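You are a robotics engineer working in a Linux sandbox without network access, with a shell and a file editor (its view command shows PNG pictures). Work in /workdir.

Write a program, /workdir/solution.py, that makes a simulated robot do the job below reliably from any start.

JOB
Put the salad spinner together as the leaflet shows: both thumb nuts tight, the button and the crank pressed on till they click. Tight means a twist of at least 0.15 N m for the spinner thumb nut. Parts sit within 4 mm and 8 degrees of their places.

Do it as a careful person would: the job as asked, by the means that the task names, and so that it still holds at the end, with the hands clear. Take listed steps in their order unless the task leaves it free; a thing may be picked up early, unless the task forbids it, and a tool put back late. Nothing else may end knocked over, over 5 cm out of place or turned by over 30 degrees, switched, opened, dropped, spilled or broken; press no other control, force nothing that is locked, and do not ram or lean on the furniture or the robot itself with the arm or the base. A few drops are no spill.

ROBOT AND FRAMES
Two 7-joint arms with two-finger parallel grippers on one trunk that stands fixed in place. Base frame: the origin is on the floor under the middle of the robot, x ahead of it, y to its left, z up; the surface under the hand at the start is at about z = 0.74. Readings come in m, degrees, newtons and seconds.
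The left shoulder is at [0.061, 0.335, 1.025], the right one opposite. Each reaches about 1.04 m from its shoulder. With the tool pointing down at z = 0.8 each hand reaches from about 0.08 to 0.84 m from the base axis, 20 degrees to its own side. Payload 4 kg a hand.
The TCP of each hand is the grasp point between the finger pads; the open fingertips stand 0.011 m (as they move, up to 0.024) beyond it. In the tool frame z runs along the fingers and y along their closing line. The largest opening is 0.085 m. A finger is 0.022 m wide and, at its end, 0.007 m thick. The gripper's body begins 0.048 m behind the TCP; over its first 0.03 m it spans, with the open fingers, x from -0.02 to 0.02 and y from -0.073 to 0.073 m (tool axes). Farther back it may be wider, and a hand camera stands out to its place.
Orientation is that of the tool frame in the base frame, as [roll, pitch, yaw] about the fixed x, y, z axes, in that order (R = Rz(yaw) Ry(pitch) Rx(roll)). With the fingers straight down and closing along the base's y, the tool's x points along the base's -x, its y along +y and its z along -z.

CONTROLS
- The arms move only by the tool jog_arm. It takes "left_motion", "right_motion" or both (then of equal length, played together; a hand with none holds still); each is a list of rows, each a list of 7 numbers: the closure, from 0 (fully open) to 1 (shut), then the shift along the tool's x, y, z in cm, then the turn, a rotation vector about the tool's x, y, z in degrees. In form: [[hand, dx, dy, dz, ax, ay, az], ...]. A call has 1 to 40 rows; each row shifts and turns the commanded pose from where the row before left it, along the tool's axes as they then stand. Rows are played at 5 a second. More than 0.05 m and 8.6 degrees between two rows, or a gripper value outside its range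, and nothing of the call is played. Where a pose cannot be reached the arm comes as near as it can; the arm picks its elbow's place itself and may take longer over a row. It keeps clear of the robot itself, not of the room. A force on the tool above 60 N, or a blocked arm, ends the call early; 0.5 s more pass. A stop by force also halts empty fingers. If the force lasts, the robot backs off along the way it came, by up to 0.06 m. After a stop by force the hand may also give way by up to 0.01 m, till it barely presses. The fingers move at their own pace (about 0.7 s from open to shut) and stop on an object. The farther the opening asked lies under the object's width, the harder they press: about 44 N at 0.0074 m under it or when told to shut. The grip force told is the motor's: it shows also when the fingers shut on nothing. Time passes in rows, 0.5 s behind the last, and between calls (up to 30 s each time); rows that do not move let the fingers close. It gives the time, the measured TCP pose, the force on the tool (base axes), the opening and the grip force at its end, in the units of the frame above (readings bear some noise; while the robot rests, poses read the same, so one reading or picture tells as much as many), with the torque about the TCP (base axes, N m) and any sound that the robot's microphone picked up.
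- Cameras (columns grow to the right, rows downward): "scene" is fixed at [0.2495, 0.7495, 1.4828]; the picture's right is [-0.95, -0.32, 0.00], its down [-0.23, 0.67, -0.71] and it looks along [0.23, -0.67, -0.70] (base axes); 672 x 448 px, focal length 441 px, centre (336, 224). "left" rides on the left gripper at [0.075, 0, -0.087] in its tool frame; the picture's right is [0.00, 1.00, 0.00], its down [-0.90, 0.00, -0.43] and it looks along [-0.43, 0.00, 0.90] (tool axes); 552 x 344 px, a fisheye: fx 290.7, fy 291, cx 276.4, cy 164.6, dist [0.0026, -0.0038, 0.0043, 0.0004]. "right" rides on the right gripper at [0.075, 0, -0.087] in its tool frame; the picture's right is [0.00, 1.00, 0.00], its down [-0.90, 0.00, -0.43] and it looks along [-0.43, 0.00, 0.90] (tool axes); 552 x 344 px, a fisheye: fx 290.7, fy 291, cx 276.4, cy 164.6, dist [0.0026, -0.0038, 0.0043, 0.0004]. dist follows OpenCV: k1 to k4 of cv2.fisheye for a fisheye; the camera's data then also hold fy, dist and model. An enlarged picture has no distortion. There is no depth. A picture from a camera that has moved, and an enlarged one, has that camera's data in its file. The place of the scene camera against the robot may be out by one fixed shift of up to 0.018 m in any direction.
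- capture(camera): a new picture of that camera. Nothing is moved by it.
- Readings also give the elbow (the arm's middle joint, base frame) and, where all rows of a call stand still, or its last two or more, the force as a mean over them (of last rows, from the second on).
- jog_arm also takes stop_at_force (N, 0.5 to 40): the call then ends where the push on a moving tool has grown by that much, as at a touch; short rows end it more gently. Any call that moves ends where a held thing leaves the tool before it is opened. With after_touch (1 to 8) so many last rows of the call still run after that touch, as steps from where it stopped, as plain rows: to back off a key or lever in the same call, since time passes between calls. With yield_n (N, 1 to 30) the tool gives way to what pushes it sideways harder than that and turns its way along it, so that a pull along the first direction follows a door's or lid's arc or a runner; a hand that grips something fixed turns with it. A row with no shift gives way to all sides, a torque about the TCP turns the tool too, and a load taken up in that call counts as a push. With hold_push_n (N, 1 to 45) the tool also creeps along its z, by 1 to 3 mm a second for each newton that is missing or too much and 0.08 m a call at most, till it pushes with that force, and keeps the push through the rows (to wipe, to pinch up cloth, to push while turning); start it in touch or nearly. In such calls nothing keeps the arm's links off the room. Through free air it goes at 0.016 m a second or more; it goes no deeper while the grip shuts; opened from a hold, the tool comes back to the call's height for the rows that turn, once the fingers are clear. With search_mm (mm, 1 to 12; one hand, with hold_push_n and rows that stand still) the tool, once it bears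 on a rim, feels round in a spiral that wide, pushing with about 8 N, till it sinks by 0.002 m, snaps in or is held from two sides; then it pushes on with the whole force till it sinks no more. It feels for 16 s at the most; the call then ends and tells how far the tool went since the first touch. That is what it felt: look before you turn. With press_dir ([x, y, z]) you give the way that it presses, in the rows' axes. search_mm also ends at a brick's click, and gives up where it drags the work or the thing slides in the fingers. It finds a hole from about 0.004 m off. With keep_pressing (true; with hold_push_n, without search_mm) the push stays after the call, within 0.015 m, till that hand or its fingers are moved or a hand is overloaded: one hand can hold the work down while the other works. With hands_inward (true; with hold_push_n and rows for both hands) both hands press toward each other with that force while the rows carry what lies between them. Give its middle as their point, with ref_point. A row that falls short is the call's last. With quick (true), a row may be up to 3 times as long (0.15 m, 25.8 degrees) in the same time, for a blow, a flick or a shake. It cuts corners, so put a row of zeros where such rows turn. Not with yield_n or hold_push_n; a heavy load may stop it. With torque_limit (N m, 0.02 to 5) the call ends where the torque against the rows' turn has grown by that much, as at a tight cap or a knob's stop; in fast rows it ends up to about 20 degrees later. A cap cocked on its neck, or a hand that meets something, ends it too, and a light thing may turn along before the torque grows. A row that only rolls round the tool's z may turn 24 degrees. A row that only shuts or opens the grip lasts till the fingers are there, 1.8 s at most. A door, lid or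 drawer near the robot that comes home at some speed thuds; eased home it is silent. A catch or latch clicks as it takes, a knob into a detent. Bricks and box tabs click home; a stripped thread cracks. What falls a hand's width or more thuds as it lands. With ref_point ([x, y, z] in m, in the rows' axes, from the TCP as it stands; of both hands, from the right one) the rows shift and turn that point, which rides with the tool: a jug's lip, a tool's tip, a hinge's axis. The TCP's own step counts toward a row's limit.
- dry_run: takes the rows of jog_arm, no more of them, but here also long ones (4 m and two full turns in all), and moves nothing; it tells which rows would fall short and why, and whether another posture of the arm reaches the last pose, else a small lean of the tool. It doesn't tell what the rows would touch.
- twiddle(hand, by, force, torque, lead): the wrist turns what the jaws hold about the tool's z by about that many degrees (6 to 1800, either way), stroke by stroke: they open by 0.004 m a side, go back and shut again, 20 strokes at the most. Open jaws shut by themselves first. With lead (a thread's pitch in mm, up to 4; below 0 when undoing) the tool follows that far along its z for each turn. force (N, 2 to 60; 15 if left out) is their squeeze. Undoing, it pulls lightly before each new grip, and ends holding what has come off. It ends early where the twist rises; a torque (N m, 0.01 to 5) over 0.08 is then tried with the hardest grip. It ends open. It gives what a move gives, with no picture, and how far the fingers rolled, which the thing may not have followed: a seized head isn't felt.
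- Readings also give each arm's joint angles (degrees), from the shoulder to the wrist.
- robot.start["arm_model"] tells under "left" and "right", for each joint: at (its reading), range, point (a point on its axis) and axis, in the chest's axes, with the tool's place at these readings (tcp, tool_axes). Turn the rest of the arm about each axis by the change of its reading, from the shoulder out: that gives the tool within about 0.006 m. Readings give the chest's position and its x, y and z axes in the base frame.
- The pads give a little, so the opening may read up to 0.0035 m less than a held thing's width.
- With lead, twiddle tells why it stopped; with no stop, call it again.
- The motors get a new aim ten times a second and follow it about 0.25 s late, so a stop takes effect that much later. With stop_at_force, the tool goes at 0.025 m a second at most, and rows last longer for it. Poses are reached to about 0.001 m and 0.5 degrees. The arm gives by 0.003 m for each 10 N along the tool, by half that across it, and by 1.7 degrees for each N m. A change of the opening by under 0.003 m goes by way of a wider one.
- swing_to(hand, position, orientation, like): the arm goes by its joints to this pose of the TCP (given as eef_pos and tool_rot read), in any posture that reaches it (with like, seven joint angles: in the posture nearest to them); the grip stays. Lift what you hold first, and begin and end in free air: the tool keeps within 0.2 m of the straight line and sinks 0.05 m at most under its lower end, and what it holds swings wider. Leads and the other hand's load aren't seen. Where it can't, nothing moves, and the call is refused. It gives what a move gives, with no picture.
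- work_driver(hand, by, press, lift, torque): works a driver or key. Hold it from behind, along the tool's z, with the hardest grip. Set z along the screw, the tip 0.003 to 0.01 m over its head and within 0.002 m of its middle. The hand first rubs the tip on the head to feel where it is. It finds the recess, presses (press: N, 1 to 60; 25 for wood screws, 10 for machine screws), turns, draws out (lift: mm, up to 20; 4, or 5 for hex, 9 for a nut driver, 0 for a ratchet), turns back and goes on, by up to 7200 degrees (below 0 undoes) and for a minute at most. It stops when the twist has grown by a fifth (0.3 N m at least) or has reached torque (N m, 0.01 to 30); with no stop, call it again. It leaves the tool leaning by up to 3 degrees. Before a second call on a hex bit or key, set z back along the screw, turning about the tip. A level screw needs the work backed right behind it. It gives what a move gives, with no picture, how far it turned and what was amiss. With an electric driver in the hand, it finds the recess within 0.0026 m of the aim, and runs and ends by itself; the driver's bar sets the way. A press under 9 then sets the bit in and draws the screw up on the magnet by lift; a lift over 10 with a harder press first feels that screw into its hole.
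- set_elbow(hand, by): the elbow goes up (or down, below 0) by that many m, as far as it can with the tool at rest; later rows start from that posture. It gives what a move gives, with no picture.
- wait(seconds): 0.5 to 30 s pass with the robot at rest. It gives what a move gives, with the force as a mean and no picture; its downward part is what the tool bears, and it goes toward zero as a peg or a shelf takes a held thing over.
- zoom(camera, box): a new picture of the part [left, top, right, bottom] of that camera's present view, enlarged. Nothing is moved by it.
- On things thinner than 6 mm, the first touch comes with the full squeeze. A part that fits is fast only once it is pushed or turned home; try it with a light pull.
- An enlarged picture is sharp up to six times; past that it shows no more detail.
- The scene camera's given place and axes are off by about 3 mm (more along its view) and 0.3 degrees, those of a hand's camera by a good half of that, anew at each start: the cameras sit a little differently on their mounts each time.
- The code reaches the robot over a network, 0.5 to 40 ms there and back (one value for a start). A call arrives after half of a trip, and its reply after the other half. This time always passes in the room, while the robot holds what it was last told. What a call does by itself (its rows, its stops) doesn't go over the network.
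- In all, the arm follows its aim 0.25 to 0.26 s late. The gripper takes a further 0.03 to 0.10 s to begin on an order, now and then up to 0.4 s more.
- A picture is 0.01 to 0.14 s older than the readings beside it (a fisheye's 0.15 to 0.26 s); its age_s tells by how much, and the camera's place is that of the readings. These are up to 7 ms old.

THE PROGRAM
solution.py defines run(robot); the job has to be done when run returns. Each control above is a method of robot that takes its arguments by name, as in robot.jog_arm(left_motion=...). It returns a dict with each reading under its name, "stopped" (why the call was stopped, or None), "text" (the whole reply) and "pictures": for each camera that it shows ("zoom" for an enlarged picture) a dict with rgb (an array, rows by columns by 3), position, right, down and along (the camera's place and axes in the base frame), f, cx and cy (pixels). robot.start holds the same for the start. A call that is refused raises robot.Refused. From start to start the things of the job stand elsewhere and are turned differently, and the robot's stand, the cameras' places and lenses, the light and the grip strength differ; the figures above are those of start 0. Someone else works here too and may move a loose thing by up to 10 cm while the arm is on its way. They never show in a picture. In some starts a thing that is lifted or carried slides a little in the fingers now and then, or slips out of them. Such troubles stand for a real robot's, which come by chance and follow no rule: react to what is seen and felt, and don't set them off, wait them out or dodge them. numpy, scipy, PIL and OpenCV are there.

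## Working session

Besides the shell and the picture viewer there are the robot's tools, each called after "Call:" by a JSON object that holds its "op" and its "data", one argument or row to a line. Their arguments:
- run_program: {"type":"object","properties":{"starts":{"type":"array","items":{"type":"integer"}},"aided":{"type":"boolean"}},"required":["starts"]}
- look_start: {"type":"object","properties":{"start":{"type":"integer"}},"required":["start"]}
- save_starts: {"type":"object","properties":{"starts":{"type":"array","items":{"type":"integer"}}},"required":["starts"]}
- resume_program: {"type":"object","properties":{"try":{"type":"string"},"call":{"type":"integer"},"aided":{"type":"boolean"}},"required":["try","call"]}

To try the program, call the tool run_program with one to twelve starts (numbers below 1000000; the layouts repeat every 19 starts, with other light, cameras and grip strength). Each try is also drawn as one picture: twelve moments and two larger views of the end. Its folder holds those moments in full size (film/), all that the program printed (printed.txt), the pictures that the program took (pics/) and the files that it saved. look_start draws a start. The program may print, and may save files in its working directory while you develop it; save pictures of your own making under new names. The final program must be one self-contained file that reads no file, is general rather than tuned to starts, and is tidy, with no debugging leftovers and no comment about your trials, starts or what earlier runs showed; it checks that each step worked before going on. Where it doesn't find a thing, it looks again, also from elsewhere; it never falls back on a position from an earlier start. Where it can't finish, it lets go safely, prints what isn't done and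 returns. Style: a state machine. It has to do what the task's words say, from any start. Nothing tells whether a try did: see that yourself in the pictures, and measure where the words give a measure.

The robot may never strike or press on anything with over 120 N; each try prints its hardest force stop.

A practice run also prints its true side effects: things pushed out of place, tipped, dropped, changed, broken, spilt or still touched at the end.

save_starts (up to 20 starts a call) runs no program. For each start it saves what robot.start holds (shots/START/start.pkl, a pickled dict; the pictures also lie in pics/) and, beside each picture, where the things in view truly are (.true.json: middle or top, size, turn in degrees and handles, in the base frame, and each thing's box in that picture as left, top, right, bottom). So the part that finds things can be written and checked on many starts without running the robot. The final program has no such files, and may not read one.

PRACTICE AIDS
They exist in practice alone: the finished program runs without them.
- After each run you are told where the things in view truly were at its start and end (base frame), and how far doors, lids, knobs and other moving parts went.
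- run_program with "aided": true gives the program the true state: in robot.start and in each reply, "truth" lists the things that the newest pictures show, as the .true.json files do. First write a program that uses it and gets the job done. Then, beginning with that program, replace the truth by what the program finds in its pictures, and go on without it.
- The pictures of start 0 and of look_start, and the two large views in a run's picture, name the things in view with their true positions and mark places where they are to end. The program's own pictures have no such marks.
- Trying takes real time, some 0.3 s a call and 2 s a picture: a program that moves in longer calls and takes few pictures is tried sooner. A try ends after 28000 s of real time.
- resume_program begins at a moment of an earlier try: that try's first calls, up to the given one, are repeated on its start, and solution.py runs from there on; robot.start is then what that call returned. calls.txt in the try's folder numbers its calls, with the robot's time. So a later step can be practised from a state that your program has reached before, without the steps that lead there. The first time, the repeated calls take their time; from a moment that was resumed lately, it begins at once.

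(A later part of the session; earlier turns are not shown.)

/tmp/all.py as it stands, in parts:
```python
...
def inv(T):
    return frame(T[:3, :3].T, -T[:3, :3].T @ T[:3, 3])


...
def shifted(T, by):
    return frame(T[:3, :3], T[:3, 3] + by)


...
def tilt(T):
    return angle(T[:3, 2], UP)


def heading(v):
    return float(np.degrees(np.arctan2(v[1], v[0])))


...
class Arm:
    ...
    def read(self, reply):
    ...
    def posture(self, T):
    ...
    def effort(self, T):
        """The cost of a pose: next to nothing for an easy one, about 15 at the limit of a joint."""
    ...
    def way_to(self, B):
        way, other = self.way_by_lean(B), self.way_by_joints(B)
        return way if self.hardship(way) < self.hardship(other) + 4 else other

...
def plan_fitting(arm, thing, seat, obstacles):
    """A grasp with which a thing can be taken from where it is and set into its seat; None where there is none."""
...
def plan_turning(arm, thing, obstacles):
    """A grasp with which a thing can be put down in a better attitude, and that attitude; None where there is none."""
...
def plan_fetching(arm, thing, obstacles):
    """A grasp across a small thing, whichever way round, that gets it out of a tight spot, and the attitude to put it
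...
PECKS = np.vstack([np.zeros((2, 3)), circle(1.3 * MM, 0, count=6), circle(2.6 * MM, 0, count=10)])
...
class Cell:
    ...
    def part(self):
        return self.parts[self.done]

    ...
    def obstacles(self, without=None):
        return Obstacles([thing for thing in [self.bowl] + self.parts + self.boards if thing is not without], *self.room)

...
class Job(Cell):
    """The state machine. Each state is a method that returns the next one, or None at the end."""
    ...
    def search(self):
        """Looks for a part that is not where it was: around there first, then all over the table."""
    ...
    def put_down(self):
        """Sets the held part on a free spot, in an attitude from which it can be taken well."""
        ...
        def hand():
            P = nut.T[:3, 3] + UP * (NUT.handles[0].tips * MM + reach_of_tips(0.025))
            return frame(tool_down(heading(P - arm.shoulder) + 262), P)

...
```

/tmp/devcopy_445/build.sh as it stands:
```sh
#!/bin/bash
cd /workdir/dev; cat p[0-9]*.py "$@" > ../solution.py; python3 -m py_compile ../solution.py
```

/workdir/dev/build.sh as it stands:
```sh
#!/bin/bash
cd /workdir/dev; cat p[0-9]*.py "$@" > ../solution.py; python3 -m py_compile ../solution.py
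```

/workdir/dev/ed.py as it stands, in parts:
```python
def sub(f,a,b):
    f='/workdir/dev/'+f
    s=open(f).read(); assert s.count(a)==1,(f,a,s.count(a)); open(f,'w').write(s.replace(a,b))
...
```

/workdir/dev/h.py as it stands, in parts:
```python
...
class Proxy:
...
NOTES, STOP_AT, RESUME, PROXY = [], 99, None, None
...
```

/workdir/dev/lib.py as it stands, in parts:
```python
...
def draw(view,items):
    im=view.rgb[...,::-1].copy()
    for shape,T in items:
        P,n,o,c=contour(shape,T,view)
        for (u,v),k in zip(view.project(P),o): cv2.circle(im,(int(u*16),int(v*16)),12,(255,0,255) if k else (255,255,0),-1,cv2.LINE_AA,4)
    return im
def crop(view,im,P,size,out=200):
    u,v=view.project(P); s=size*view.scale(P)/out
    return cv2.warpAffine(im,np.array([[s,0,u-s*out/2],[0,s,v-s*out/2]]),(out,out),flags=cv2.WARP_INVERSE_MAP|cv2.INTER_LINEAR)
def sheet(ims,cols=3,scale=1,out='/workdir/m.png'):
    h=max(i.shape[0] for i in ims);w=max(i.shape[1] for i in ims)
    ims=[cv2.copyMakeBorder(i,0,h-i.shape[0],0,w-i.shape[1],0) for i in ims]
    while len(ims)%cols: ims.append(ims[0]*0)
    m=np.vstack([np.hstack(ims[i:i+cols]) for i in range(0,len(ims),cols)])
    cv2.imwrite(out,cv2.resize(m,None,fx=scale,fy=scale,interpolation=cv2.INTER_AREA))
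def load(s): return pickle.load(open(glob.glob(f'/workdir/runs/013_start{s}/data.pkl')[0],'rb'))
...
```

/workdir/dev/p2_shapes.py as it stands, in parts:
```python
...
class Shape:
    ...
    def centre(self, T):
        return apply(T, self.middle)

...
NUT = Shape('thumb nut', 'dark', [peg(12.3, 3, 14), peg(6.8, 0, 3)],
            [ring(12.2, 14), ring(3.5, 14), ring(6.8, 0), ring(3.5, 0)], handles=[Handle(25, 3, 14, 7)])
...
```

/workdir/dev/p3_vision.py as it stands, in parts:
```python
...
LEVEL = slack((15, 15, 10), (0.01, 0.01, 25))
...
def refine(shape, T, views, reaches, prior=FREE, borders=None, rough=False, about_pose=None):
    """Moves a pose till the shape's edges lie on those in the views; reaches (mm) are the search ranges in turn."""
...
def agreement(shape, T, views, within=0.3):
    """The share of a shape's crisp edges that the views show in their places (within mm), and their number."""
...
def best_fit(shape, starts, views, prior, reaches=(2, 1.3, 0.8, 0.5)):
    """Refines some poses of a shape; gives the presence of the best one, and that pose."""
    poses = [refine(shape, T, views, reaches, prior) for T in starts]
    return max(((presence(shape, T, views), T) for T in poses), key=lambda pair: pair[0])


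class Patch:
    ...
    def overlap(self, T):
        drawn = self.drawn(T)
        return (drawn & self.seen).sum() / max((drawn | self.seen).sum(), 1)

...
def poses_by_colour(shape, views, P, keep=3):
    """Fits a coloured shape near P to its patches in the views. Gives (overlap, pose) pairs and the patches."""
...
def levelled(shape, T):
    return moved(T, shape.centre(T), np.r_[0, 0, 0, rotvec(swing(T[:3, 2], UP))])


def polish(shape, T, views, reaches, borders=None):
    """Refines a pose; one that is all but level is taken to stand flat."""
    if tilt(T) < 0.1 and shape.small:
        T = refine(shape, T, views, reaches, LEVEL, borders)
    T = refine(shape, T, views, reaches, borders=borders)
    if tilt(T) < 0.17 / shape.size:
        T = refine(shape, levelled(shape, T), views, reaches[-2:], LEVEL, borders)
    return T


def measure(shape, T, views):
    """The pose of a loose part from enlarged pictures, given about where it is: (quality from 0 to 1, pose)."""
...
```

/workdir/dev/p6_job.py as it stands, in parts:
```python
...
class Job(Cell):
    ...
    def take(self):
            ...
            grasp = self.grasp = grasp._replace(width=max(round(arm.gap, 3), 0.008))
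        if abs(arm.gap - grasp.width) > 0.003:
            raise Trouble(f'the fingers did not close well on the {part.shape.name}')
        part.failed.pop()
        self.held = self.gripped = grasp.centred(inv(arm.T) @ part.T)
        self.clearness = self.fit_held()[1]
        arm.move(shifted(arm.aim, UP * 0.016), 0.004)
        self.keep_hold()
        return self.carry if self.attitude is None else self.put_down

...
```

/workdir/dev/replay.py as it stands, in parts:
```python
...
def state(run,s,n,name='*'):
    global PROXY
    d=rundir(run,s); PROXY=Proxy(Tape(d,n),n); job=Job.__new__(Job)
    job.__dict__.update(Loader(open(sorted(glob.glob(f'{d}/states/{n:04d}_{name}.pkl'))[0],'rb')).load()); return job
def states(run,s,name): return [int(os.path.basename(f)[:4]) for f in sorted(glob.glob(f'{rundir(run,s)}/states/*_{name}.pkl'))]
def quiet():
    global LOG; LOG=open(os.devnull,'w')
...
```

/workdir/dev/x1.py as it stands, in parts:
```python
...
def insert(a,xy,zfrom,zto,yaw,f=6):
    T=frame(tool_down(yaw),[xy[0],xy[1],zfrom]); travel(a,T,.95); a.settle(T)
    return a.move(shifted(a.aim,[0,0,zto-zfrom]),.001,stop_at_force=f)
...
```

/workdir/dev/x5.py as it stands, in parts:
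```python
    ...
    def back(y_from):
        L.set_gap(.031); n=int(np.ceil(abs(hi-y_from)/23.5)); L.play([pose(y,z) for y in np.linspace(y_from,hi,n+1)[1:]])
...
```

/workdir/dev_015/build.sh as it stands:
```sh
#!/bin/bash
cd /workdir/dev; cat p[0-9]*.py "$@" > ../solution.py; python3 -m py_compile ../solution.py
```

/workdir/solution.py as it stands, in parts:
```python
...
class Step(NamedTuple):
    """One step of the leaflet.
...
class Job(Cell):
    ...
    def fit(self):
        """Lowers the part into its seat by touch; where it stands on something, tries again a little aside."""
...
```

```bash
cd /workdir/dev; cat > /tmp/nut2.py <<'E'
exec(open('/workdir/dev/lib.py').read())
class U(pickle.Unpickler):
    def persistent_load(self,k): return globals()[k]
for tag,T,views in sorted(U(open('/tmp/nuts0.pkl','rb')).load()+U(open('/tmp/nuts1.pkl','rb')).load(),key=lambda e:e[0]):
    q,S=measure(NUT,T,views); print('%d_%d_%d'%tag,'q%.2f'%q,'c%.1f,%.1f foot%.1f tilt%.0f az%.0f'%(*NUT.centre(S)[:2]*1e3,S[2,3]*1e3,tilt(S),heading(S[:,2]) if tilt(S)>1 else 0),flush=True)
E
export OMP_NUM_THREADS=1 OPENBLAS_NUM_THREADS=1; (SRC=/workdir/dev_025 timeout 100 python3 /tmp/nut2.py > /tmp/a.txt & timeout 100 python3 /tmp/nut2.py > /tmp/b.txt; wait); paste /tmp/a.txt <(cut -d' ' -f2- /tmp/b.txt); cd ../runs; python3 - <<'E'
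import re,glob
for d in sorted(glob.glob('02[15]_*')):
    m=(99,)
    for l in open(d+'/log.txt'):
        g=re.search(r's ([lr]) .* el \[\s*(-?\d+)\s+(-?\d+)\s+(-?\d+)',l)
        if g: m=min(m,(round((int(g[2])**2+int(g[3])**2)**.5),int(g[4])))
    print(d[-3:],m,end=' | ')
E
```

```text
21_3_551 q0.71 c519.7,196.0 foot749.1 tilt0 az0	q0.71 c519.7,196.0 foot749.1 tilt0 az0
21_3_699 q0.72 c281.4,179.9 foot741.4 tilt0 az0	q0.72 c281.4,179.9 foot741.4 tilt0 az0
21_30_472 q0.71 c429.2,523.7 foot740.7 tilt0 az0	q0.71 c429.2,523.7 foot740.7 tilt0 az0
21_30_639 q0.71 c320.9,514.9 foot741.6 tilt0 az0	q0.71 c320.8,514.9 foot741.6 tilt0 az0
21_100_465 q0.75 c351.7,19.8 foot740.7 tilt0 az0	q0.75 c351.7,19.8 foot740.7 tilt0 az0
21_100_608 q0.67 c584.7,111.1 foot748.4 tilt12 az172	q0.67 c584.6,111.1 foot748.2 tilt10 az171
21_101_551 q0.76 c341.1,8.9 foot740.9 tilt0 az0	q0.76 c341.1,8.9 foot740.9 tilt0 az0
21_101_700 q0.65 c618.6,97.9 foot746.9 tilt45 az-93	q0.65 c618.6,97.9 foot746.9 tilt45 az-93
21_102_508 q0.68 c476.5,148.5 foot750.0 tilt16 az-61	q0.66 c476.5,148.4 foot749.6 tilt15 az-59
21_102_669 q0.67 c266.0,252.5 foot748.8 tilt0 az0	q0.67 c266.0,252.5 foot748.8 tilt0 az0
21_103_512 q0.77 c647.5,-88.3 foot741.2 tilt0 az0	q0.77 c647.5,-88.3 foot741.1 tilt0 az0
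21_103_675 q0.71 c557.2,115.7 foot749.2 tilt0 az0	q0.71 c557.2,115.7 foot749.2 tilt0 az0
21_104_483 q0.77 c316.1,-25.8 foot740.5 tilt0 az0	q0.77 c316.1,-25.8 foot740.5 tilt0 az0
21_104_704 q0.76 c244.3,56.9 foot740.9 tilt0 az0	q0.76 c244.3,56.9 foot740.9 tilt0 az0
21_105_484 q0.73 c444.3,385.9 foot748.8 tilt0 az0	q0.73 c444.3,385.9 foot748.8 tilt0 az0
21_105_513 q0.00 c475.5,190.3 foot837.0 tilt1 az0	q0.00 c475.5,190.3 foot837.0 tilt1 az0
21_105_525 q0.73 c462.5,285.1 foot748.7 tilt0 az0	q0.73 c462.6,285.1 foot748.8 tilt0 az0
21_105_683 q0.72 c356.5,-71.9 foot741.3 tilt0 az0	q0.72 c356.5,-71.9 foot741.3 tilt0 az0
21_106_483 q0.75 c429.8,523.4 foot741.3 tilt0 az0	q0.74 c429.8,523.4 foot741.4 tilt0 az0
21_106_657 q0.74 c321.2,514.8 foot741.5 tilt0 az0	q0.74 c321.2,514.8 foot741.5 tilt0 az0
21_107_519 q0.73 c552.7,193.6 foot747.8 tilt0 az0	q0.73 c552.7,193.6 foot747.8 tilt0 az0
21_107_662 q0.73 c567.2,43.9 foot739.6 tilt0 az0	q0.73 c567.2,43.9 foot739.6 tilt0 az0
21_108_651 q0.72 c383.7,271.9 foot749.2 tilt0 az0	q0.72 c383.6,271.9 foot749.1 tilt0 az0
21_108_791 q0.75 c638.4,82.9 foot748.9 tilt0 az0	q0.75 c638.4,82.9 foot748.9 tilt0 az0
21_109_486 q0.70 c521.9,172.9 foot748.4 tilt0 az0	q0.70 c521.9,173.0 foot748.4 tilt0 az0
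21_109_638 q0.76 c275.5,40.8 foot740.9 tilt0 az0	q0.75 c275.5,40.8 foot740.9 tilt0 az0
25_110_477 q0.66 c574.3,170.1 foot750.1 tilt15 az-56	q0.64 c574.3,169.9 foot749.5 tilt12 az-47
25_110_523 q0.65 c514.0,202.0 foot750.6 tilt15 az-55	q0.65 c514.0,202.0 foot750.6 tilt16 az-55
25_110_567 q0.64 c514.5,202.0 foot750.7 tilt17 az-54	q0.65 c514.6,202.0 foot750.8 tilt17 az-56
25_110_592 q0.65 c489.4,211.7 foot750.4 tilt16 az-55	q0.65 c489.4,211.7 foot750.4 tilt16 az-55
25_110_685 q0.46 c505.2,113.2 foot857.8 tilt83 az106	q0.45 c504.3,112.4 foot860.8 tilt79 az108
25_111_585 q0.71 c544.8,174.4 foot747.4 tilt0 az0	q0.71 c544.8,174.4 foot747.4 tilt0 az0
25_111_782 q0.70 c541.1,240.2 foot748.0 tilt0 az0	q0.70 c541.1,240.2 foot748.0 tilt0 az0
25_112_469 q0.73 c354.2,450.7 foot750.1 tilt0 az0	q0.72 c354.2,450.7 foot750.1 tilt0 az0
25_112_526 q0.66 c491.9,212.9 foot793.6 tilt37 az90	q0.66 c492.0,212.9 foot793.5 tilt37 az91
25_112_577 q0.44 c501.2,194.8 foot769.0 tilt99 az2	q0.43 c500.8,193.0 foot753.5 tilt16 az-8
25_112_589 q0.49 c504.8,190.8 foot773.0 tilt0 az0	q0.49 c504.8,190.8 foot773.0 tilt0 az0
25_112_615 q0.32 c682.7,-88.0 foot750.6 tilt86 az95	q0.30 c682.4,-86.8 foot751.6 tilt93 az97
25_113_468 q0.71 c358.0,382.4 foot748.9 tilt0 az0	q0.71 c357.9,382.4 foot748.8 tilt0 az0
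25_113_647 q0.71 c264.5,33.8 foot741.0 tilt0 az0	q0.71 c264.5,33.8 foot741.0 tilt0 az0
25_114_521 q0.73 c430.2,307.7 foot749.1 tilt0 az0	q0.73 c430.2,307.7 foot749.1 tilt0 az0
25_114_685 q0.70 c366.3,450.8 foot740.3 tilt0 az0	q0.70 c366.4,450.6 foot740.5 tilt0 az0
25_115_471 q0.73 c688.6,104.0 foot749.2 tilt0 az0	q0.73 c688.6,104.0 foot749.2 tilt0 az0
25_115_716 q0.75 c419.5,5.1 foot740.8 tilt0 az0	q0.75 c419.5,5.2 foot740.8 tilt0 az0
25_116_446 q0.73 c435.6,511.2 foot749.1 tilt0 az0	q0.73 c435.6,511.2 foot749.1 tilt0 az0
25_116_604 q0.77 c356.1,175.6 foot740.5 tilt0 az0	q0.77 c356.1,175.6 foot740.5 tilt0 az0
25_117_566 q0.70 c520.6,195.6 foot748.1 tilt0 az0	q0.70 c520.6,195.6 foot748.1 tilt0 az0
25_117_716 q0.73 c282.7,179.7 foot740.8 tilt0 az0	q0.73 c282.7,179.7 foot740.8 tilt0 az0
25_118_489 q0.72 c612.3,190.0 foot748.9 tilt0 az0	q0.72 c612.3,190.0 foot748.9 tilt0 az0
25_118_660 q0.59 c302.2,364.2 foot744.0 tilt31 az27	q0.76 c303.5,364.1 foot746.2 tilt39 az179
25_118_774 q0.74 c478.6,201.4 foot763.0 tilt90 az-30	q0.76 c481.0,200.1 foot762.6 tilt88 az150
25_118_798 q0.70 c574.8,231.9 foot744.8 tilt0 az0	q0.73 c574.8,231.8 foot761.7 tilt176 az35
25_119_442 q0.66 c582.8,111.7 foot749.1 tilt10 az165	q0.66 c582.8,111.7 foot749.1 tilt10 az165
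25_119_651 q0.73 c349.6,20.0 foot740.9 tilt0 az0	q0.73 c349.6,20.0 foot740.9 tilt0 az0
25_120_545 q0.75 c341.5,10.0 foot740.9 tilt0 az0	q0.75 c341.5,10.0 foot740.8 tilt0 az0
25_120_710 q0.70 c619.5,99.0 foot746.8 tilt45 az-90	q0.70 c619.5,99.0 foot746.8 tilt45 az-90
25_121_518 q0.73 c266.9,252.3 foot749.5 tilt0 az0	q0.72 c266.9,252.3 foot749.5 tilt0 az0
25_121_733 q0.72 c477.8,147.4 foot749.5 tilt0 az0	q0.72 c477.8,147.4 foot749.5 tilt0 az0
100 (18, 138) | 101 (20, 125) | 102 (12, 124) | 103 (12, 134) | 104 (15, 126) | 105 (18, 137) | 106 (12, 123) | 107 (12, 129) | 108 (16, 136) | 109 (17, 125) | rt3 (19, 136) | t30 (11, 130) | 110 (6, 119) | 111 (5, 120) | 112 (13, 136) | 113 (14, 130) | 114 (8, 129) | 115 (15, 129) | 116 (18, 137) | 117 (17, 135) | 118 (10, 129) | 119 (6, 129) | 120 (19, 138) | 121 (11, 134) | 
```

```bash
cd /workdir/dev; python3 - <<'E'
import json,glob
for s in range(19):
    seen={}
    for f in glob.glob(f'/workdir/shots/{s}/**/*.true.json',recursive=True):
        d=json.load(open(f)); d=d if isinstance(d,list) else d.get('things',d)
        for t in d:
            if 'nut' in t['name']: seen[tuple(round(x*1e3) for x in t['centre'])]=t.get('tilt')
    print(s,seen)
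E
cat > /tmp/nut3.py <<'E'
exec(open('/workdir/dev/lib.py').read())
class U(pickle.Unpickler):
    def persistent_load(self,k): return globals()[k]
ims=[]
for tag,T,views in sorted(U(open('/tmp/nuts0.pkl','rb')).load()+U(open('/tmp/nuts1.pkl','rb')).load(),key=lambda e:e[0]):
    if tag[1:] not in ((100,608),(102,508),(110,477),(110,523),(110,592),(119,442)): continue
    q,S=measure(NUT,T,views); poses,patches=poses_by_colour(NUT,views,NUT.centre(T),7)
    L=polish(NUT,levelled(NUT,S),[p.view for p in patches],(2,1.3,.8,.5),[p.border for p in patches])
    q2,M=best_fit(NUT,[shifted(levelled(NUT,S),b) for b in PECKS[1:]],views,LEVEL,(1.5,1,.7,.5))
    for n,X in (('free',S),('level',L),('edges',M)): print(tag,n,'ov%.2f ag%.2f ag.5 %.2f'%(np.mean([p.overlap(X) for p in patches]),agreement(NUT,X,views)[0],agreement(NUT,X,views,.5)[0]),X[:3,3]*1e3,'%.0f'%tilt(X))
    for v in views:
        for X in (S,M): ims.append(crop(v,draw(v,[(NUT,X)]),NUT.centre(S),.045,240))
sheet(ims,4)
E
python3 /tmp/nut3.py
cat > /tmp/pd.py <<'E'
exec(open('/workdir/dev/replay.py').read())
class Stop(Exception): pass
for s,n in ((110,1023),(111,1159)):
    j=state(25,s,n,'put_down')
    def tr(arm,T): print(s,'effort %.1f'%arm.effort(T),'elbow',(arm.posture(T).elbow+arm.shoulder)*100,'way max %.1f'%max(arm.effort(P) for P in arm.way_to(T))); raise Stop
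    j.travel=tr
    try: j.put_down()
    except Stop: pass
E
python3 /tmp/pd.py; SRC=/workdir/dev_025 python3 /tmp/pd.py
```

```text
0 {(366, 451, 747): 0, (430, 308, 755): 0}
1 {(419, 4, 747): 0, (689, 103, 755): 0}
2 {(356, 176, 747): 0, (435, 512, 755): 0}
3 {(520, 196, 755): 0, (282, 180, 747): 0}
4 {(613, 190, 755): 0, (304, 364, 751): 41}
5 {(583, 111, 755): 0, (350, 20, 747): 0}
6 {(341, 10, 747): 0, (619, 99, 752): 45}
7 {(266, 253, 755): 0, (477, 148, 755): 0}
8 {(556, 115, 755): 0, (648, -88, 747): 0}
9 {(244, 57, 747): 0, (315, -26, 747): 0}
10 {(357, -72, 747): 0, (443, 385, 755): 0}
11 {(320, 515, 747): 0, (428, 523, 747): 0}
12 {(553, 194, 755): 0, (567, 45, 747): 0}
13 {(383, 271, 755): 0, (638, 82, 755): 0}
14 {(276, 41, 747): 0, (522, 173, 755): 0}
15 {(580, 533, 747): 0, (574, 169, 755): 0}
16 {(540, 240, 755): 0, (544, 174, 755): 0}
17 {(353, 451, 755): 0, (274, 56, 747): 0}
18 {(358, 383, 755): 0, (264, 34, 747): 0}
(21, 100, 608) free ov0.89 ag0.55 ag.5 0.68 [585.8 110.9 748.2] 10
(21, 100, 608) level ov0.88 ag0.48 ag.5 0.63 [583.9 111.1 747.5] 0
(21, 100, 608) edges ov0.88 ag0.51 ag.5 0.65 [584.1 111.  747.5] 0
(21, 102, 508) free ov0.83 ag0.56 ag.5 0.70 [475.6 150.  749.6] 15
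(21, 102, 508) level ov0.86 ag0.50 ag.5 0.63 [476.7 147.7 748.5] 0
(21, 102, 508) edges ov0.86 ag0.48 ag.5 0.63 [476.8 147.6 748.6] 0
(25, 110, 477) free ov0.80 ag0.56 ag.5 0.67 [573.2 170.9 749.5] 12
(25, 110, 477) level ov0.81 ag0.50 ag.5 0.62 [574.4 169.2 748.5] 0
(25, 110, 477) edges ov0.78 ag0.53 ag.5 0.63 [574.9 170.2 751.3] 0
(25, 110, 523) free ov0.83 ag0.55 ag.5 0.68 [512.9 203.5 750.6] 16
(25, 110, 523) level ov0.84 ag0.46 ag.5 0.60 [513.  202.1 749. ] 8
(25, 110, 523) edges ov0.81 ag0.52 ag.5 0.63 [514.4 202.2 751.7] 0
(25, 110, 592) free ov0.82 ag0.55 ag.5 0.70 [488.2 213.3 750.4] 16
(25, 110, 592) level ov0.84 ag0.49 ag.5 0.60 [488.8 211.2 749.3] 6
(25, 110, 592) edges ov0.80 ag0.52 ag.5 0.60 [489.8 212.  751.4] 0
(25, 119, 442) free ov0.88 ag0.53 ag.5 0.64 [583.9 111.4 749.1] 10
(25, 119, 442) level ov0.87 ag0.44 ag.5 0.61 [582.1 111.9 748.7] 0
(25, 119, 442) edges ov0.85 ag0.49 ag.5 0.60 [581.6 112.1 748.7] 0
    plan_putting_down thumb nut c[ 576.  -350.   755.8] foot748.8 tilt0.0 yaw180.0
110 effort 6.9 elbow [ 42.7 -15.1 112.4] way max 6.9
    plan_putting_down crank c[ 497.4 -420.3  766.1] foot752.7 tilt21.5 yaw0.0
111 effort 2.1 elbow [ 41.9 -19.6 120.1] way max 2.1
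    plan_putting_down thumb nut c[366.1 201.3 752.9] foot745.9 tilt0.0 yaw-100.0
110 effort 3.7 elbow [  7.3   7.5 111.6] way max 3.7
    plan_putting_down crank c[400.5 109.8 763.8] foot750.4 tilt21.5 yaw80.0
111 effort 1.1 elbow [ 10.9   5.1 118.6] way max 1.1
```

View /workdir/m.png

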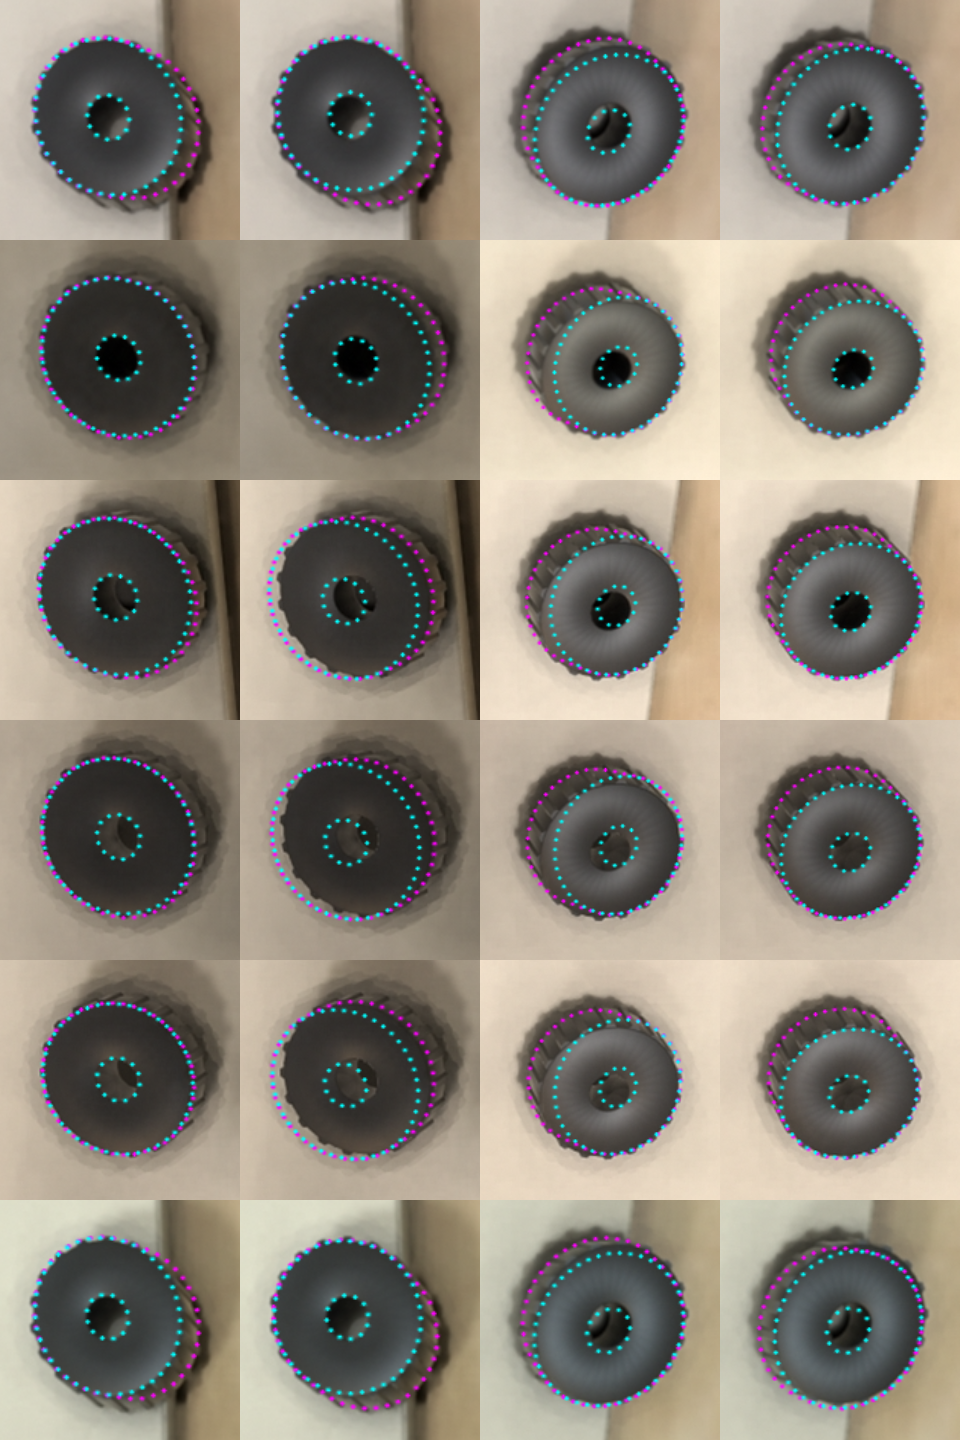

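```bash
cd /workdir/dev; python3 - <<'E'
from ed import *
sub('p3_vision.py','''    """Refines a pose; one that is all but level is taken to stand flat."""''','''    """Refines a pose; one that is all but level is taken to stand flat, and so is a nut that would rock back."""''')
sub('p3_vision.py','''    if tilt(T) < 0.17 / shape.size:
        T = refine(shape, levelled(shape, T), views, reaches[-2:], LEVEL, borders)
''','''    if tilt(T) < 0.17 / shape.size:
        T = refine(shape, levelled(shape, T), views, reaches[-2:], LEVEL, borders)
    elif shape is NUT and tilt(T) < 22:
        T = refine(shape, levelled(shape, T), views, reaches, LEVEL, borders)
''')
E
cat > r1.py <<'E'

def RESUME(robot):
    return '/workdir/runs/025_start112/states/0489_fit.pkl' if robot.start['left_finger_gap'] < 0.03 else '/workdir/runs/025_start110/states/0477_find.pkl'
STOP_AT = 10
_stroke, _N = Job.stroke, [0]
def _limited(self, *a):
    _N[0] += 1
    if _N[0] > 3: raise RuntimeError('practice ends here')
    return _stroke(self, *a)
Job.stroke = _limited
_keep = Proxy.keep
def _kept(self, r):
    self.count = self.__dict__.get('count', 0) + 1
    if self.count > 85: raise RuntimeError('practice ends here')
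    return _keep(self, r)
Proxy.keep = _kept
E
./build.sh h.py r1.py; grep -n '#47[5-7] ' ../runs/025_start110/log.txt | cut -c1-140; ls ../runs/025_start110/states | grep 0477
export OMP_NUM_THREADS=1 OPENBLAS_NUM_THREADS=1; sed -i 's/^    q,S=measure/    if len(sys.argv)>1 and tag[1] not in (100,102,110,118,119,120): continue\n    q,S=measure/' /tmp/nut2.py; python3 /tmp/nut2.py few
cat > /tmp/plans.py <<'E'
exec(open('/workdir/dev/replay.py').read()); quiet()
class Stop(Exception): pass
dirs=[(int(d[14:17]),int(d.split('start')[1])) for d in sorted(glob.glob('/workdir/runs/02[15]_*'),reverse=True)]
for run,s in dirs:
    for name in ('take','put_down'):
        for n in states(run,s,name)[:22 if name=='take' else 7]:
            j=state(run,s,n,name)
            try:
                if name=='take':
                    o=j.obstacles(j.part); g=plan_fitting(j.arm,j.part,j.seat,o); kind='fit'
                    if g is None:
                        p=plan_turning(j.arm,j.part,o) or plan_fetching(j.arm,j.part,o); g=p and p[0]; kind='turn'
                    print(run,s,n,j.part.shape.name,kind,None if g is None else np.round(np.r_[g.hand[:3,3]*1e3,g.hand[:3,1]*10]).astype(int),flush=True)
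                else:
                    got=[]; f=plan_putting_down
                    def plan_putting_down(*a): got.append(f(*a)); raise Stop
                    try: j.put_down()
                    except Stop: pass
                    plan_putting_down=f; T=got[0]
                    print(run,s,n,j.part.shape.name,'put',None if T is None else (np.round(T[:3,3]*1e3).astype(int),'effort %.0f'%j.arm.effort(T@inv(j.held))),flush=True)
            except Exception as e: print(run,s,n,name,repr(e),flush=True)
E
(SRC=/workdir/dev_025 nice timeout 800 python3 /tmp/plans.py > /tmp/pa.txt 2>&1 &) ; sleep 1; (nice timeout 800 python3 /tmp/plans.py > /tmp/pb.txt 2>&1 &)
```

```text
644:  #475 586s l jog_5  [ 474.2  -40.1 1039.6] yaw179.9 [ -0.1 -18.1] F [-0.2  1.  -0.5] Mz-0.01 gap85.0/0N j7 -54 el [ 18  20 141] 
645:  #476 587s l wait seco=0.5 [ 473.7  -40.8 1040.1] yaw179.8 [ -0.3 -18. ] F [ 0.7 -0.5 -0.4] Mz0.02 gap85.0/0N j7 -54 el [ 18  20 140] 
646:  #477 zoom l box=[97, 15, 305, 223]
0477_find.pkl
21_100_465 q0.75 c351.7,19.8 foot740.7 tilt0 az0
21_100_608 q0.66 c583.7,111.2 foot747.6 tilt0 az0
21_102_508 q0.65 c476.6,147.7 foot748.5 tilt0 az0
21_102_669 q0.67 c266.0,252.5 foot748.8 tilt0 az0
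25_110_477 q0.64 c574.3,169.2 foot748.4 tilt0 az0
25_110_523 q0.64 c514.5,202.2 foot751.8 tilt0 az0
25_110_567 q0.64 c515.0,202.2 foot751.9 tilt0 az0
25_110_592 q0.64 c490.2,210.9 foot748.8 tilt0 az0
25_110_685 q0.45 c504.3,112.4 foot860.8 tilt79 az108
25_118_489 q0.72 c612.3,190.0 foot748.9 tilt0 az0
25_118_660 q0.76 c303.5,364.1 foot746.2 tilt39 az179
25_118_774 q0.76 c481.0,200.1 foot762.6 tilt88 az150
25_118_798 q0.73 c574.8,231.8 foot761.7 tilt176 az35
25_119_442 q0.64 c581.9,112.0 foot748.4 tilt0 az0
25_119_651 q0.73 c349.6,20.0 foot740.9 tilt0 az0
25_120_545 q0.75 c341.5,10.0 foot740.8 tilt0 az0
25_120_710 q0.70 c619.5,99.0 foot746.8 tilt45 az-90
```

Call:
{"op": "resume_program", "data": {
  "try": "025_start112",
  "call": 489
}}

```text
start 112: the program ran to its end; ended at 662 s after 35 calls; force stops 0; side effects: ss cover is still touched; picture: runs/026_start112/film.png
truly, at the start (base frame, m): spinner bowl middle [0.471, 0.035, 0.79], turned -101.0 degrees; pivot bush middle [0.267, 0.379, 0.756], turned -126.0 degrees; spinner basket middle [0.547, 0.34, 0.787], turned 8.0 degrees; drive disc middle [0.345, 0.239, 0.769], turned -90.0 degrees; spinner lid middle [0.475, -0.192, 0.771], turned -92.0 degrees; red pinion middle [0.44, -0.405, 0.748], turned 0.0 degrees; blue idler gear middle [0.354, -0.102, 0.756], turned 87.0 degrees; orange crank gear middle [0.292, -0.216, 0.768], turned -95.0 degrees; brake plunger middle [0.311, -0.03, 0.758], turned -145.0 degrees; gear cover middle [0.318, -0.336, 0.759], turned -9.0 degrees; spinner thumb nut middle [0.353, 0.451, 0.755], turned 27.0 degrees; spinner thumb nut middle [0.274, 0.056, 0.747], turned -115.0 degrees; brake button middle [0.392, 0.372, 0.755], turned -29.0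 degrees; spinner crank middle [0.497, -0.377, 0.765], turned -127.0 degrees; white salad spinner board middle [0.421, 0.305, 0.744], turned -90.0 degrees; grey salad spinner board middle [0.414, -0.24, 0.752], turned -92.0 degrees
truly, at the end (base frame, m): spinner bowl middle [0.471, 0.037, 0.79], turned -100.0 degrees; pivot bush middle [0.471, 0.037, 0.752], turned -175.0 degrees; spinner basket middle [0.471, 0.037, 0.786], turned -24.0 degrees; drive disc middle [0.471, 0.037, 0.84], turned -103.0 degrees; spinner lid middle [0.471, 0.036, 0.856], turned -90.0 degrees; red pinion middle [0.47, 0.037, 0.851], turned -107.0 degrees; blue idler gear middle [0.471, 0.014, 0.851], turned 127.0 degrees; orange crank gear middle [0.471, -0.018, 0.863], turned -79.0 degrees; brake plunger middle [0.471, 0.06, 0.861], turned -136.0 degrees; gear cover middle [0.471, 0.029, 0.855], turned -89.0 degrees; spinner thumb nut middle [0.47, 0.092, 0.879], turned 178.0 degrees; spinner thumb nut middle [0.274, 0.056, 0.747], turned -115.0 degrees; brake button middle [0.392, 0.372, 0.755], turned -29.0 degrees; spinner crank middle [0.497, -0.377, 0.765], turned -127.0 degrees; grey salad spinner board middle [0.414, -0.24, 0.752], turned -92.0 degrees; salad spinner leaflet middle [0.734, -0.012, 0.873], turned -79.0 degrees
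te = state()
  File "solution.py", line 2344, in w
    try: return f()
                ~^^
  File "solution.py", line 2184, in screw
    snug = self.stroke(snug, TIGHT[min(snug_strokes, len(TIGHT) - 1)])
  File "solution.py", line 2371, in _limited
    if _N[0] > 3: raise RuntimeError('practice ends here')
                  ^^^^^^^^^^^^^^^^^^^^^^^^^^^^^^^^^^^^^^^^
RuntimeError: practice ends here

done 9 calls 524 cpu 3
```

```bash
cd /workdir/runs; grep -v 'zoom\|wait' 026*/log.txt | cut -c1-150 | head -70; wc -l /tmp/pa.txt /tmp/pb.txt; n=$(cat /tmp/pa.txt | wc -l); m=$(cat /tmp/pb.txt | wc -l); [ $m -lt $n ] && n=$m; diff <(head -$n /tmp/pa.txt) <(head -$n /tmp/pb.txt) | grep '^[<>]' | head -70
```

```text
== 9 thumb nut fit call 489
    best_fit[fit_held] q0.85 thumb nut c[471.3  93.7 906. ] foot899.0 tilt0.7 yaw-60.2 
    best_fit[take_aim] q0.78 covered lid c[471.5  34.6 861.5] foot833.7 tilt0.0 yaw-89.0 
    best_fit[gauge_seat] q0.36 stud c[470.3  90.6 873.7] foot833.7 tilt0.0 yaw-89.0 
  #493 606s l jog_1  [471.8  89.5 929.6] yaw130.3 [7.5 6.1] F [-0.4  0.1 -1. ] Mz-0.04 gap24.6/31N j7 21 el [ 25  18 137] 
  #494 608s l jog_4 stop=5.0 [472.   87.3 919. ] yaw130.3 [7.5 6.1] F [-0.7 -0.2 -1.1] Mz-0.01 gap24.6/30N j7 21 el [ 26  18 137] 
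  #495 609s l jog_3 stop=5.0 [473.   87.8 913.9] yaw130.3 [7.5 6.1] F [ 0.5  0.3 -0.3] Mz0.00 gap24.6/31N j7 21 el [ 26  18 136] 
  #496 612s l jog_14 stop=5.0 [473.3  86.6 906.5] yaw130.4 [8.  5.8] F [0.1 0.3 0. ] Mz-0.02 gap24.6/31N j7 20 el [ 26  17 136] stopped in row 11 (lef
== 9 thumb nut release call 496
  #497 612s l jog_1  [472.8  85.7 906.5] yaw130.3 [8.  5.7] F [-0.7 -0.9 -0.2] Mz-0.02 gap32.8/0N j7 20 el [ 26  18 136] 
  #498 614s l jog_3  [478.2  82.5 941.1] yaw130.4 [8.  5.8] F [-0.6 -0.8  0.2] Mz0.02 gap32.8/0N j7 20 el [ 26  18 137] 
== 9 thumb nut check call 498
  #499 615s l jog_4  [478.1  99.2 998.3] yaw158.6 [3.1 2.4] F [0.5 0.5 0.5] Mz-0.03 gap32.8/0N j7 -2 el [ 21  21 140] 
  #500 616s l jog_3  [ 479.1  108.9 1041.4] yaw179.9 [-0.3  0.2] F [-0.2 -0.1  1. ] Mz0.03 gap32.8/0N j7 -20 el [ 19  22 141] 
  #501 618s l jog_1  [ 479.3  109.1 1041. ] yaw179.9 [-0.2  0.2] F [ 0.  -0.2  1.2] Mz-0.03 gap85.2/0N j7 -20 el [ 19  22 141] 
  #504 620s l jog_4  [ 478.1  -41.3 1039.1] yaw179.9 [ 0.2 -0. ] F [-0.1 -0.1  0. ] Mz-0.01 gap85.2/0N j7 -34 el [ 22  14 136] 
    best_fit[gauge_spinner] q0.75 covered lid c[471.6  34.8 861.7] foot833.8 tilt0.0 yaw-89.4 
    best_fit[gauge_spinner] q0.75 covered lid c[471.6  34.8 861.7] foot833.8 tilt0.0 yaw-89.4 
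    best_fit[sits] q0.68 thumb nut c[470.6  90.6 881.6] foot874.6 tilt0.9 yaw-87.9 
== 9 thumb nut screw call 506
  #507 624s l jog_4  [472.   33.3 981.7] yaw-150.6 [ 0.1 -0.2] F [ 0.3 -0.2 -0.3] Mz0.00 gap35.3/0N j7 -54 el [ 20  16 139] 
  #508 626s l jog_3  [468.6  89.7 939.5] yaw-128.5 [-0.2  0.1] F [ 0.4 -0.4  0. ] Mz0.00 gap35.3/0N j7 -67 el [ 20  17 139] 
  #509 627s r jog_5  [ 451.  -243.4 1002.9] yaw150.3 [19.8  0.4] F [0.9 1.5 0.1] Mz0.00 gap68.5/0N j7 -9 el [ 17 -29 143] 
  #510 630s r jog_5  [ 460.9 -162.8  949.8] yaw120.6 [39.9  0.4] F [ 0.  -1.6 -0.4] Mz0.00 gap68.5/0N j7 -17 el [ 25 -29 140] 
  #511 631s r jog_5  [471.4 -83.6 895.5] yaw90.2 [60.   0.5] F [-0.6 -0.9 -0.7] Mz-0.05 gap68.5/0N j7 -24 el [ 34 -28 133] 
  #512 634s r jog_5 stop=5.0 [472.7 -63.1 884.9] yaw90.3 [60.   0.5] F [-0.7 -0.5 -0.7] Mz-0.03 gap68.5/0N j7 -24 el [ 35 -27 132] 
  #513 636s r jog_7 stop=5.0 [472.  -43.8 874.5] yaw90.9 [60.4  0.8] F [-0.8 -0.2 -0.2] Mz-0.01 gap68.5/0N j7 -23 el [ 35 -26 131] 
  #514 637s r jog_1  [472.1 -43.8 874.6] yaw91.1 [60.1  0.6] F [-0.2  0.4 -1.5] Mz-0.02 gap52.1/31N j7 -22 el [ 36 -26 132] 
    best_fit[screw] q0.78 thumb nut c[471.   91.2 882. ] foot875.0 tilt0.0 yaw-87.9 
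  #517 640s l jog_5 stop=5.0 [471.7  91.2 921. ] yaw-128.5 [-0.2  0.1] F [-0.2 -0.2  0.3] Mz-0.01 gap35.3/0N j7 -66 el [ 21  16 138] 
  #518 642s l jog_8 stop=5.0 [472.4  90.7 906.5] yaw-128.5 [ 0.3 -0.1] F [ 0.1 -0.4 -0.2] Mz-0.02 gap35.3/0N j7 -66 el [ 21  16 138] 
  #519 645s l jog_9 torq=0.12 [471.5  90.7 906. ] yaw63.3 [-0.1 -0.2] F [-3.2  2.1  0.4] Mz0.01 gap25.3/31N j7 44 el [ 38  38 129] 
  #520 649s l jog_10  [470.5  90.9 904.9] yaw-128.6 [ 0.2 -0.1] F [-0.9 -0.5  0.3] Mz-0.03 gap31.4/0N j7 -48 el [ 18   8 134] 
  #521 652s l jog_9 torq=0.12 [470.7  92.5 904.6] yaw63.5 [-0.1 -0.2] F [-0.9  0.2  0. ] Mz-0.02 gap24.8/31N j7 43 el [ 39  39 129] 
  #522 655s l jog_10  [471.7  91.8 904.5] yaw-128.2 [-0.2 -0.1] F [-0.1 -0.3  0.7] Mz-0.02 gap30.7/0N j7 -48 el [ 18   8 134] 
  #523 658s l jog_9 torq=0.12 [471.6  91.8 904.6] yaw63.3 [-0.3  0. ] F [-3.  -3.2 -0.7] Mz0.00 gap25.2/31N j7 43 el [ 39  39 128] 
  #524 662s l jog_10  [471.5  91.7 904.1] yaw-128.3 [-0.2  0.3] F [ 0.3  0.3 -0.4] Mz0.02 gap30.6/0N j7 -50 el [ 19   9 134] 
Traceback (most recent call last):
  File "solution.py", line 2361, in run
    try: job.run()
         ~~~~~~~^^
  File "solution.py", line 1874, in run
    state = state()
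  File "solution.py", line 2344, in w
    try: return f()
                ~^^
  File "solution.py", line 2184, in screw
    snug = self.stroke(snug, TIGHT[min(snug_strokes, len(TIGHT) - 1)])
  File "solution.py", line 2371, in _limited
    if _N[0] > 3: raise RuntimeError('practice ends here')
                  ^^^^^^^^^^^^^^^^^^^^^^^^^^^^^^^^^^^^^^^^
RuntimeError: practice ends here

  423 /tmp/pa.txt
  423 /tmp/pb.txt
  846 total
< 25 111 1159 crank put (array([395,  81, 750]), 'effort 1')
> 25 111 1159 crank put (array([ 469, -420,  753]), 'effort 2')
< 25 110 1011 thumb nut turn [ -3 -18  23  10  -2   0]
> 25 110 1011 thumb nut turn [ -3 -15  25  10  -2   0]
< 25 110 1023 thumb nut put (array([366, 201, 746]), 'effort 4')
< 25 110 1028 thumb nut put (array([366, 201, 746]), 'effort 4')
< 25 110 1029 thumb nut put (array([366, 201, 746]), 'effort 4')
< 25 110 1030 thumb nut put (array([366, 201, 746]), 'effort 4')
> 25 110 1023 thumb nut put (array([ 576, -350,  749]), 'effort 7')
> 25 110 1028 thumb nut put (array([486, 201, 746]), 'effort 3')
> 25 110 1029 thumb nut put (array([486, 201, 746]), 'effort 3')
> 25 110 1030 thumb nut put (array([486, 201, 746]), 'effort 3')
```

```bash
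cd /workdir/dev; ./build.sh; cp -r /workdir/dev /workdir/dev_final; export OMP_NUM_THREADS=1 OPENBLAS_NUM_THREADS=1
cat > /tmp/clean.py <<'E'
import sys,glob,pickle,cv2,numpy as np,time
sys.path.insert(0,'/workdir'); import solution
class Tape:
    class Refused(Exception): pass
    def __init__(s,d):
        s.R={}
        for name in sorted(glob.glob(d+'/replies*.pkl')):
            f=open(name,'rb')
            while True:
                try: n,r=pickle.load(f)
                except EOFError: break
                s.R[n]=r
        s.names={int(l.split()[0]):l.split()[3] for l in open(d+'/calls.txt')}
        s.n=0; s.start=s.dec(s.R[0])
    def dec(s,r):
        r=dict(r)
        if r.get('pictures'): r['pictures']={k:dict(p,rgb=cv2.imdecode(p['rgb'],1)) for k,p in r['pictures'].items()}
        return r
    def __getattr__(s,name):
        def call(**kw):
            s.n+=1
            if s.names.get(s.n)!=name: raise SystemExit(f'{sys.argv[1]}: parts from the tape at call {s.n}: {name} vs {s.names.get(s.n)}')
            r=s.dec(s.R[s.n])
            if 'refused' in r: raise s.Refused(r['refused'])
            return r
        return call
t=Tape('/workdir/runs/'+sys.argv[1]); solution.run(t); print(sys.argv[1],'calls',t.n,'of',len(t.names))
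E
(timeout 130 python3 /tmp/clean.py 025_start113 & timeout 130 python3 /tmp/clean.py 025_start116; wait)
cat > /tmp/caught.py <<'E'
exec(open('/workdir/dev/replay.py').read()); quiet()
for s,n in ((112,489),(110,498)):
    j=state(25,s,n,'fit'); print(s,j.fit().__name__,PROXY.n)
Step.leeway=3.2
for s,n in ((112,489),(110,498)):
    j=state(25,s,n,'fit'); f=j.arm.feel
    j.arm.feel=lambda T,*a,**k: f(T,*a,**k) if PROXY.n<n+9 else print('set down to',T[:3,3]*1e3) or True
    print(s,j.fit().__name__,PROXY.n)
E
timeout 40 python3 /tmp/caught.py; cd /workdir; python3 -m pyflakes solution.py 2>&1 | head; grep -n 'open(\|pickle\|print(\|harness\|truth\|^import\|^from' solution.py; grep -n '#' solution.py | cut -c1-170; awk 'length>125' solution.py | wc -l; wc -l solution.py; grep -n -A62 'def take_aim' solution.py | cut -d- -f2-
```

```text
The salad spinner is put together.
025_start113 calls 906 of 906
The salad spinner is put together.
025_start116 calls 939 of 939
112 release 496
110 release 505
set down to [472.8  85.7 904.9]
112 release 500
set down to [533.8  91.  901.2]
110 release 509
python3.13: No module named pyflakes
8:import contextlib
9:import functools
10:import itertools
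11:from typing import NamedTuple
13:import cv2
14:import numpy as np
15:from scipy.spatial.transform import Rotation
2246:        print('The salad spinner is put together.')
2255:        print('Stopped:', '; '.join(dict.fromkeys(self.troubles)) or 'the part does not stay in its place')
2256:        print('Not done:', ', '.join(step.shape.name for step in STEPS[self.done:]) or 'parking the hands')
24:# ---------------------------------------------------------------- geometry
190:# ---------------------------------------------------------------- the parts
366:# ---------------------------------------------------------------- pictures
368:# Each colour's ranges: from hue, to hue, least saturation, least value. Glare shifts orange and yellow.
500:# ---------------------------------------------------------------- fitting shapes to pictures
886:# ---------------------------------------------------------------- finding things on the table
986:# ---------------------------------------------------------------- the arms
1171:            # Raised all the way, an elbow that belongs right above the shoulder would wind the first joint up.
1228:# ---------------------------------------------------------------- the things on the table
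1316:# ---------------------------------------------------------------- planning
1569:# ---------------------------------------------------------------- the job
1577:TIGHT = (0.24, 0.24, 0.215, 0.19, 0.17, 0.155)  # N m; the margin shrinks from stroke to stroke where a weak grip slips
1623:    # moving about
1666:    # looking
2074:                # A part that has caught on what it goes on takes the lid up with it: both are set down again.
0
2260 solution.py
2028:    def take_aim(self):
        """From above the seat, measures the part in the fingers and, where it leaves the sight free, the seat.
        Tells how well the spinner is seen to stand in its place, from 0 to 1."""
        arm, shape = self.arm, self.part.shape
        self.keep_hold()
        if self.gauge_held():
            self.travel(arm, self.hover())
            self.gauge_held()
        if shape.small:
            views = [arm.look(self.seat[:3, 3] + UP * self.step.entry * MM, 0.15)]
            model, rise = self.spinner_model(views, self.done)
            quality, T = best_fit(model, [shifted(self.spinner, rise)], views, slack((1.5, 1.5, 0.3), (0.01, 0.01, 1)))
            if quality > 0.4:
                self.place_spinner(shifted(T, -rise))
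                self.gauge_seat(views)
            if model is not BOWL:
                return quality
        return 1.0

    def fit(self):
        """Lowers the part into its seat by touch; where it stands on something, tries again a little aside."""
        arm, step = self.arm, self.step
        legs = ((step.entry + 9, 3), (step.entry + 3, 2), (step.rest - 5, 1))
        plainness = self.take_aim()
        if plainness < 0.25:
            raise Trouble('the spinner is no longer where it was')
        for attempt, aside in enumerate(PECKS):
            turn = swing((arm.aim @ self.held)[:3, 2], UP) @ (arm.aim @ self.held)[:3, :3]
            seat = frame(turn if step.shape.round else self.seat[:3, :3], self.seat[:3, 3] + aside)
            goal = seat @ inv(self.held)
            arm.move(frame(goal[:3, :3], np.r_[goal[:2, 3], max(arm.aim[2, 3], goal[2, 3] + legs[1][0] * MM)]), 0.004)
            met = any(arm.feel(shifted(goal, UP * height * MM), step=pace * MM) for height, pace in legs
                      if goal[2, 3] + height * MM < arm.aim[2, 3] - MM)
            if step.shape in (IDLER, CRANK_GEAR):
                self.mesh(goal)
            self.keep_hold()
            above = (arm.T[2, 3] - goal[2, 3]) / MM
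            if not met and not arm.feel(shifted(arm.aim, UP * -0.012)):
                raise Trouble(f'the {step.shape.name} met nothing where its seat should be')
            if above < step.rest + step.leeway:
                return self.release
            touch, aim_anew = arm.aim, attempt in (0, 7)
            arm.move(shifted(touch, UP * max(step.entry + (18 if aim_anew else 3) - above, 3) * MM), 0.004)
            if above > step.entry + 8:
                break
            if aim_anew and self.take_aim() < plainness / 2:
                # A part that has caught on what it goes on takes the lid up with it: both are set down again.
                if above < step.entry and arm.feel(shifted(touch, UP * -0.005)):
                    return self.release
                raise Trouble('the spinner is no longer where it was')
        raise Trouble(f'the {step.shape.name} does not go into its place')

    def release(self):
        self.part.T, self.held = self.arm.T @ self.held, None
        self.let_go(self.arm, self.grasp.release)
        return self.check

    def mesh(self, goal):
        """Where the held gear stands on the teeth of its neighbour, turns it to and fro till it sinks."""
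        for twist in (4, -4, 8, -8):
            above = (self.arm.T - goal)[2, 3]
            if 0.004 < above < 0.01:
                turned = goal @ self.held @ frame(about(UP, twist)) @ inv(self.held)
```

```bash
cd /workdir/runs; python3 - <<'E'
import re,glob
for d in sorted(glob.glob('02[015]_*')):
    first=None
    for l in open(d+'/log.txt'):
        if l.startswith('=='): first=None; st=l.strip()
        g=re.search(r'take_aim\] q(\S+) (\w+)',l)
        if g and g[2]!='bowl':
            q=float(g[1])
            if first is None: first=q
            elif q<0.75*first: print(d,st,first,q)
E
export OMP_NUM_THREADS=1 OPENBLAS_NUM_THREADS=1
( (timeout 90 python3 /tmp/clean.py 025_start117; timeout 90 python3 /tmp/clean.py 025_start114) & (timeout 90 python3 /tmp/clean.py 025_start120; timeout 90 python3 /tmp/clean.py 025_start121); wait) 2>&1 | tail -20; cd /workdir; cat dev/p[0-9]*.py | cmp - solution.py && echo clean; head -7 solution.py; tail -3 solution.py
```

```text
025_start110 == 9 thumb nut fit call 498 0.83 0.25
025_start112 == 9 thumb nut fit call 489 0.79 0.22
025_start118 == 10 thumb nut fit call 683 0.84 0.42
025_start120: parts from the tape at call 130: jog_arm vs wait
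025_start117: parts from the tape at call 576: jog_arm vs wait
025_start114: parts from the tape at call 127: wait vs jog_arm
025_start121: parts from the tape at call 735: wait vs jog_arm
clean
"""Puts the salad spinner together as its leaflet shows.

The hand cameras find each part and measure its pose by fitting a model of it to their pictures. The nearer arm
picks it up (and stands it up first if it lies), measures it again in the fingers, and sets it in by touch.
A state machine (class Job) runs these steps, checks each of them and goes back where one did not work.
Lengths are in metres, except in the models of the parts and of the hand, which are in millimetres.
"""

def run(robot):
    Job(robot).run()
```

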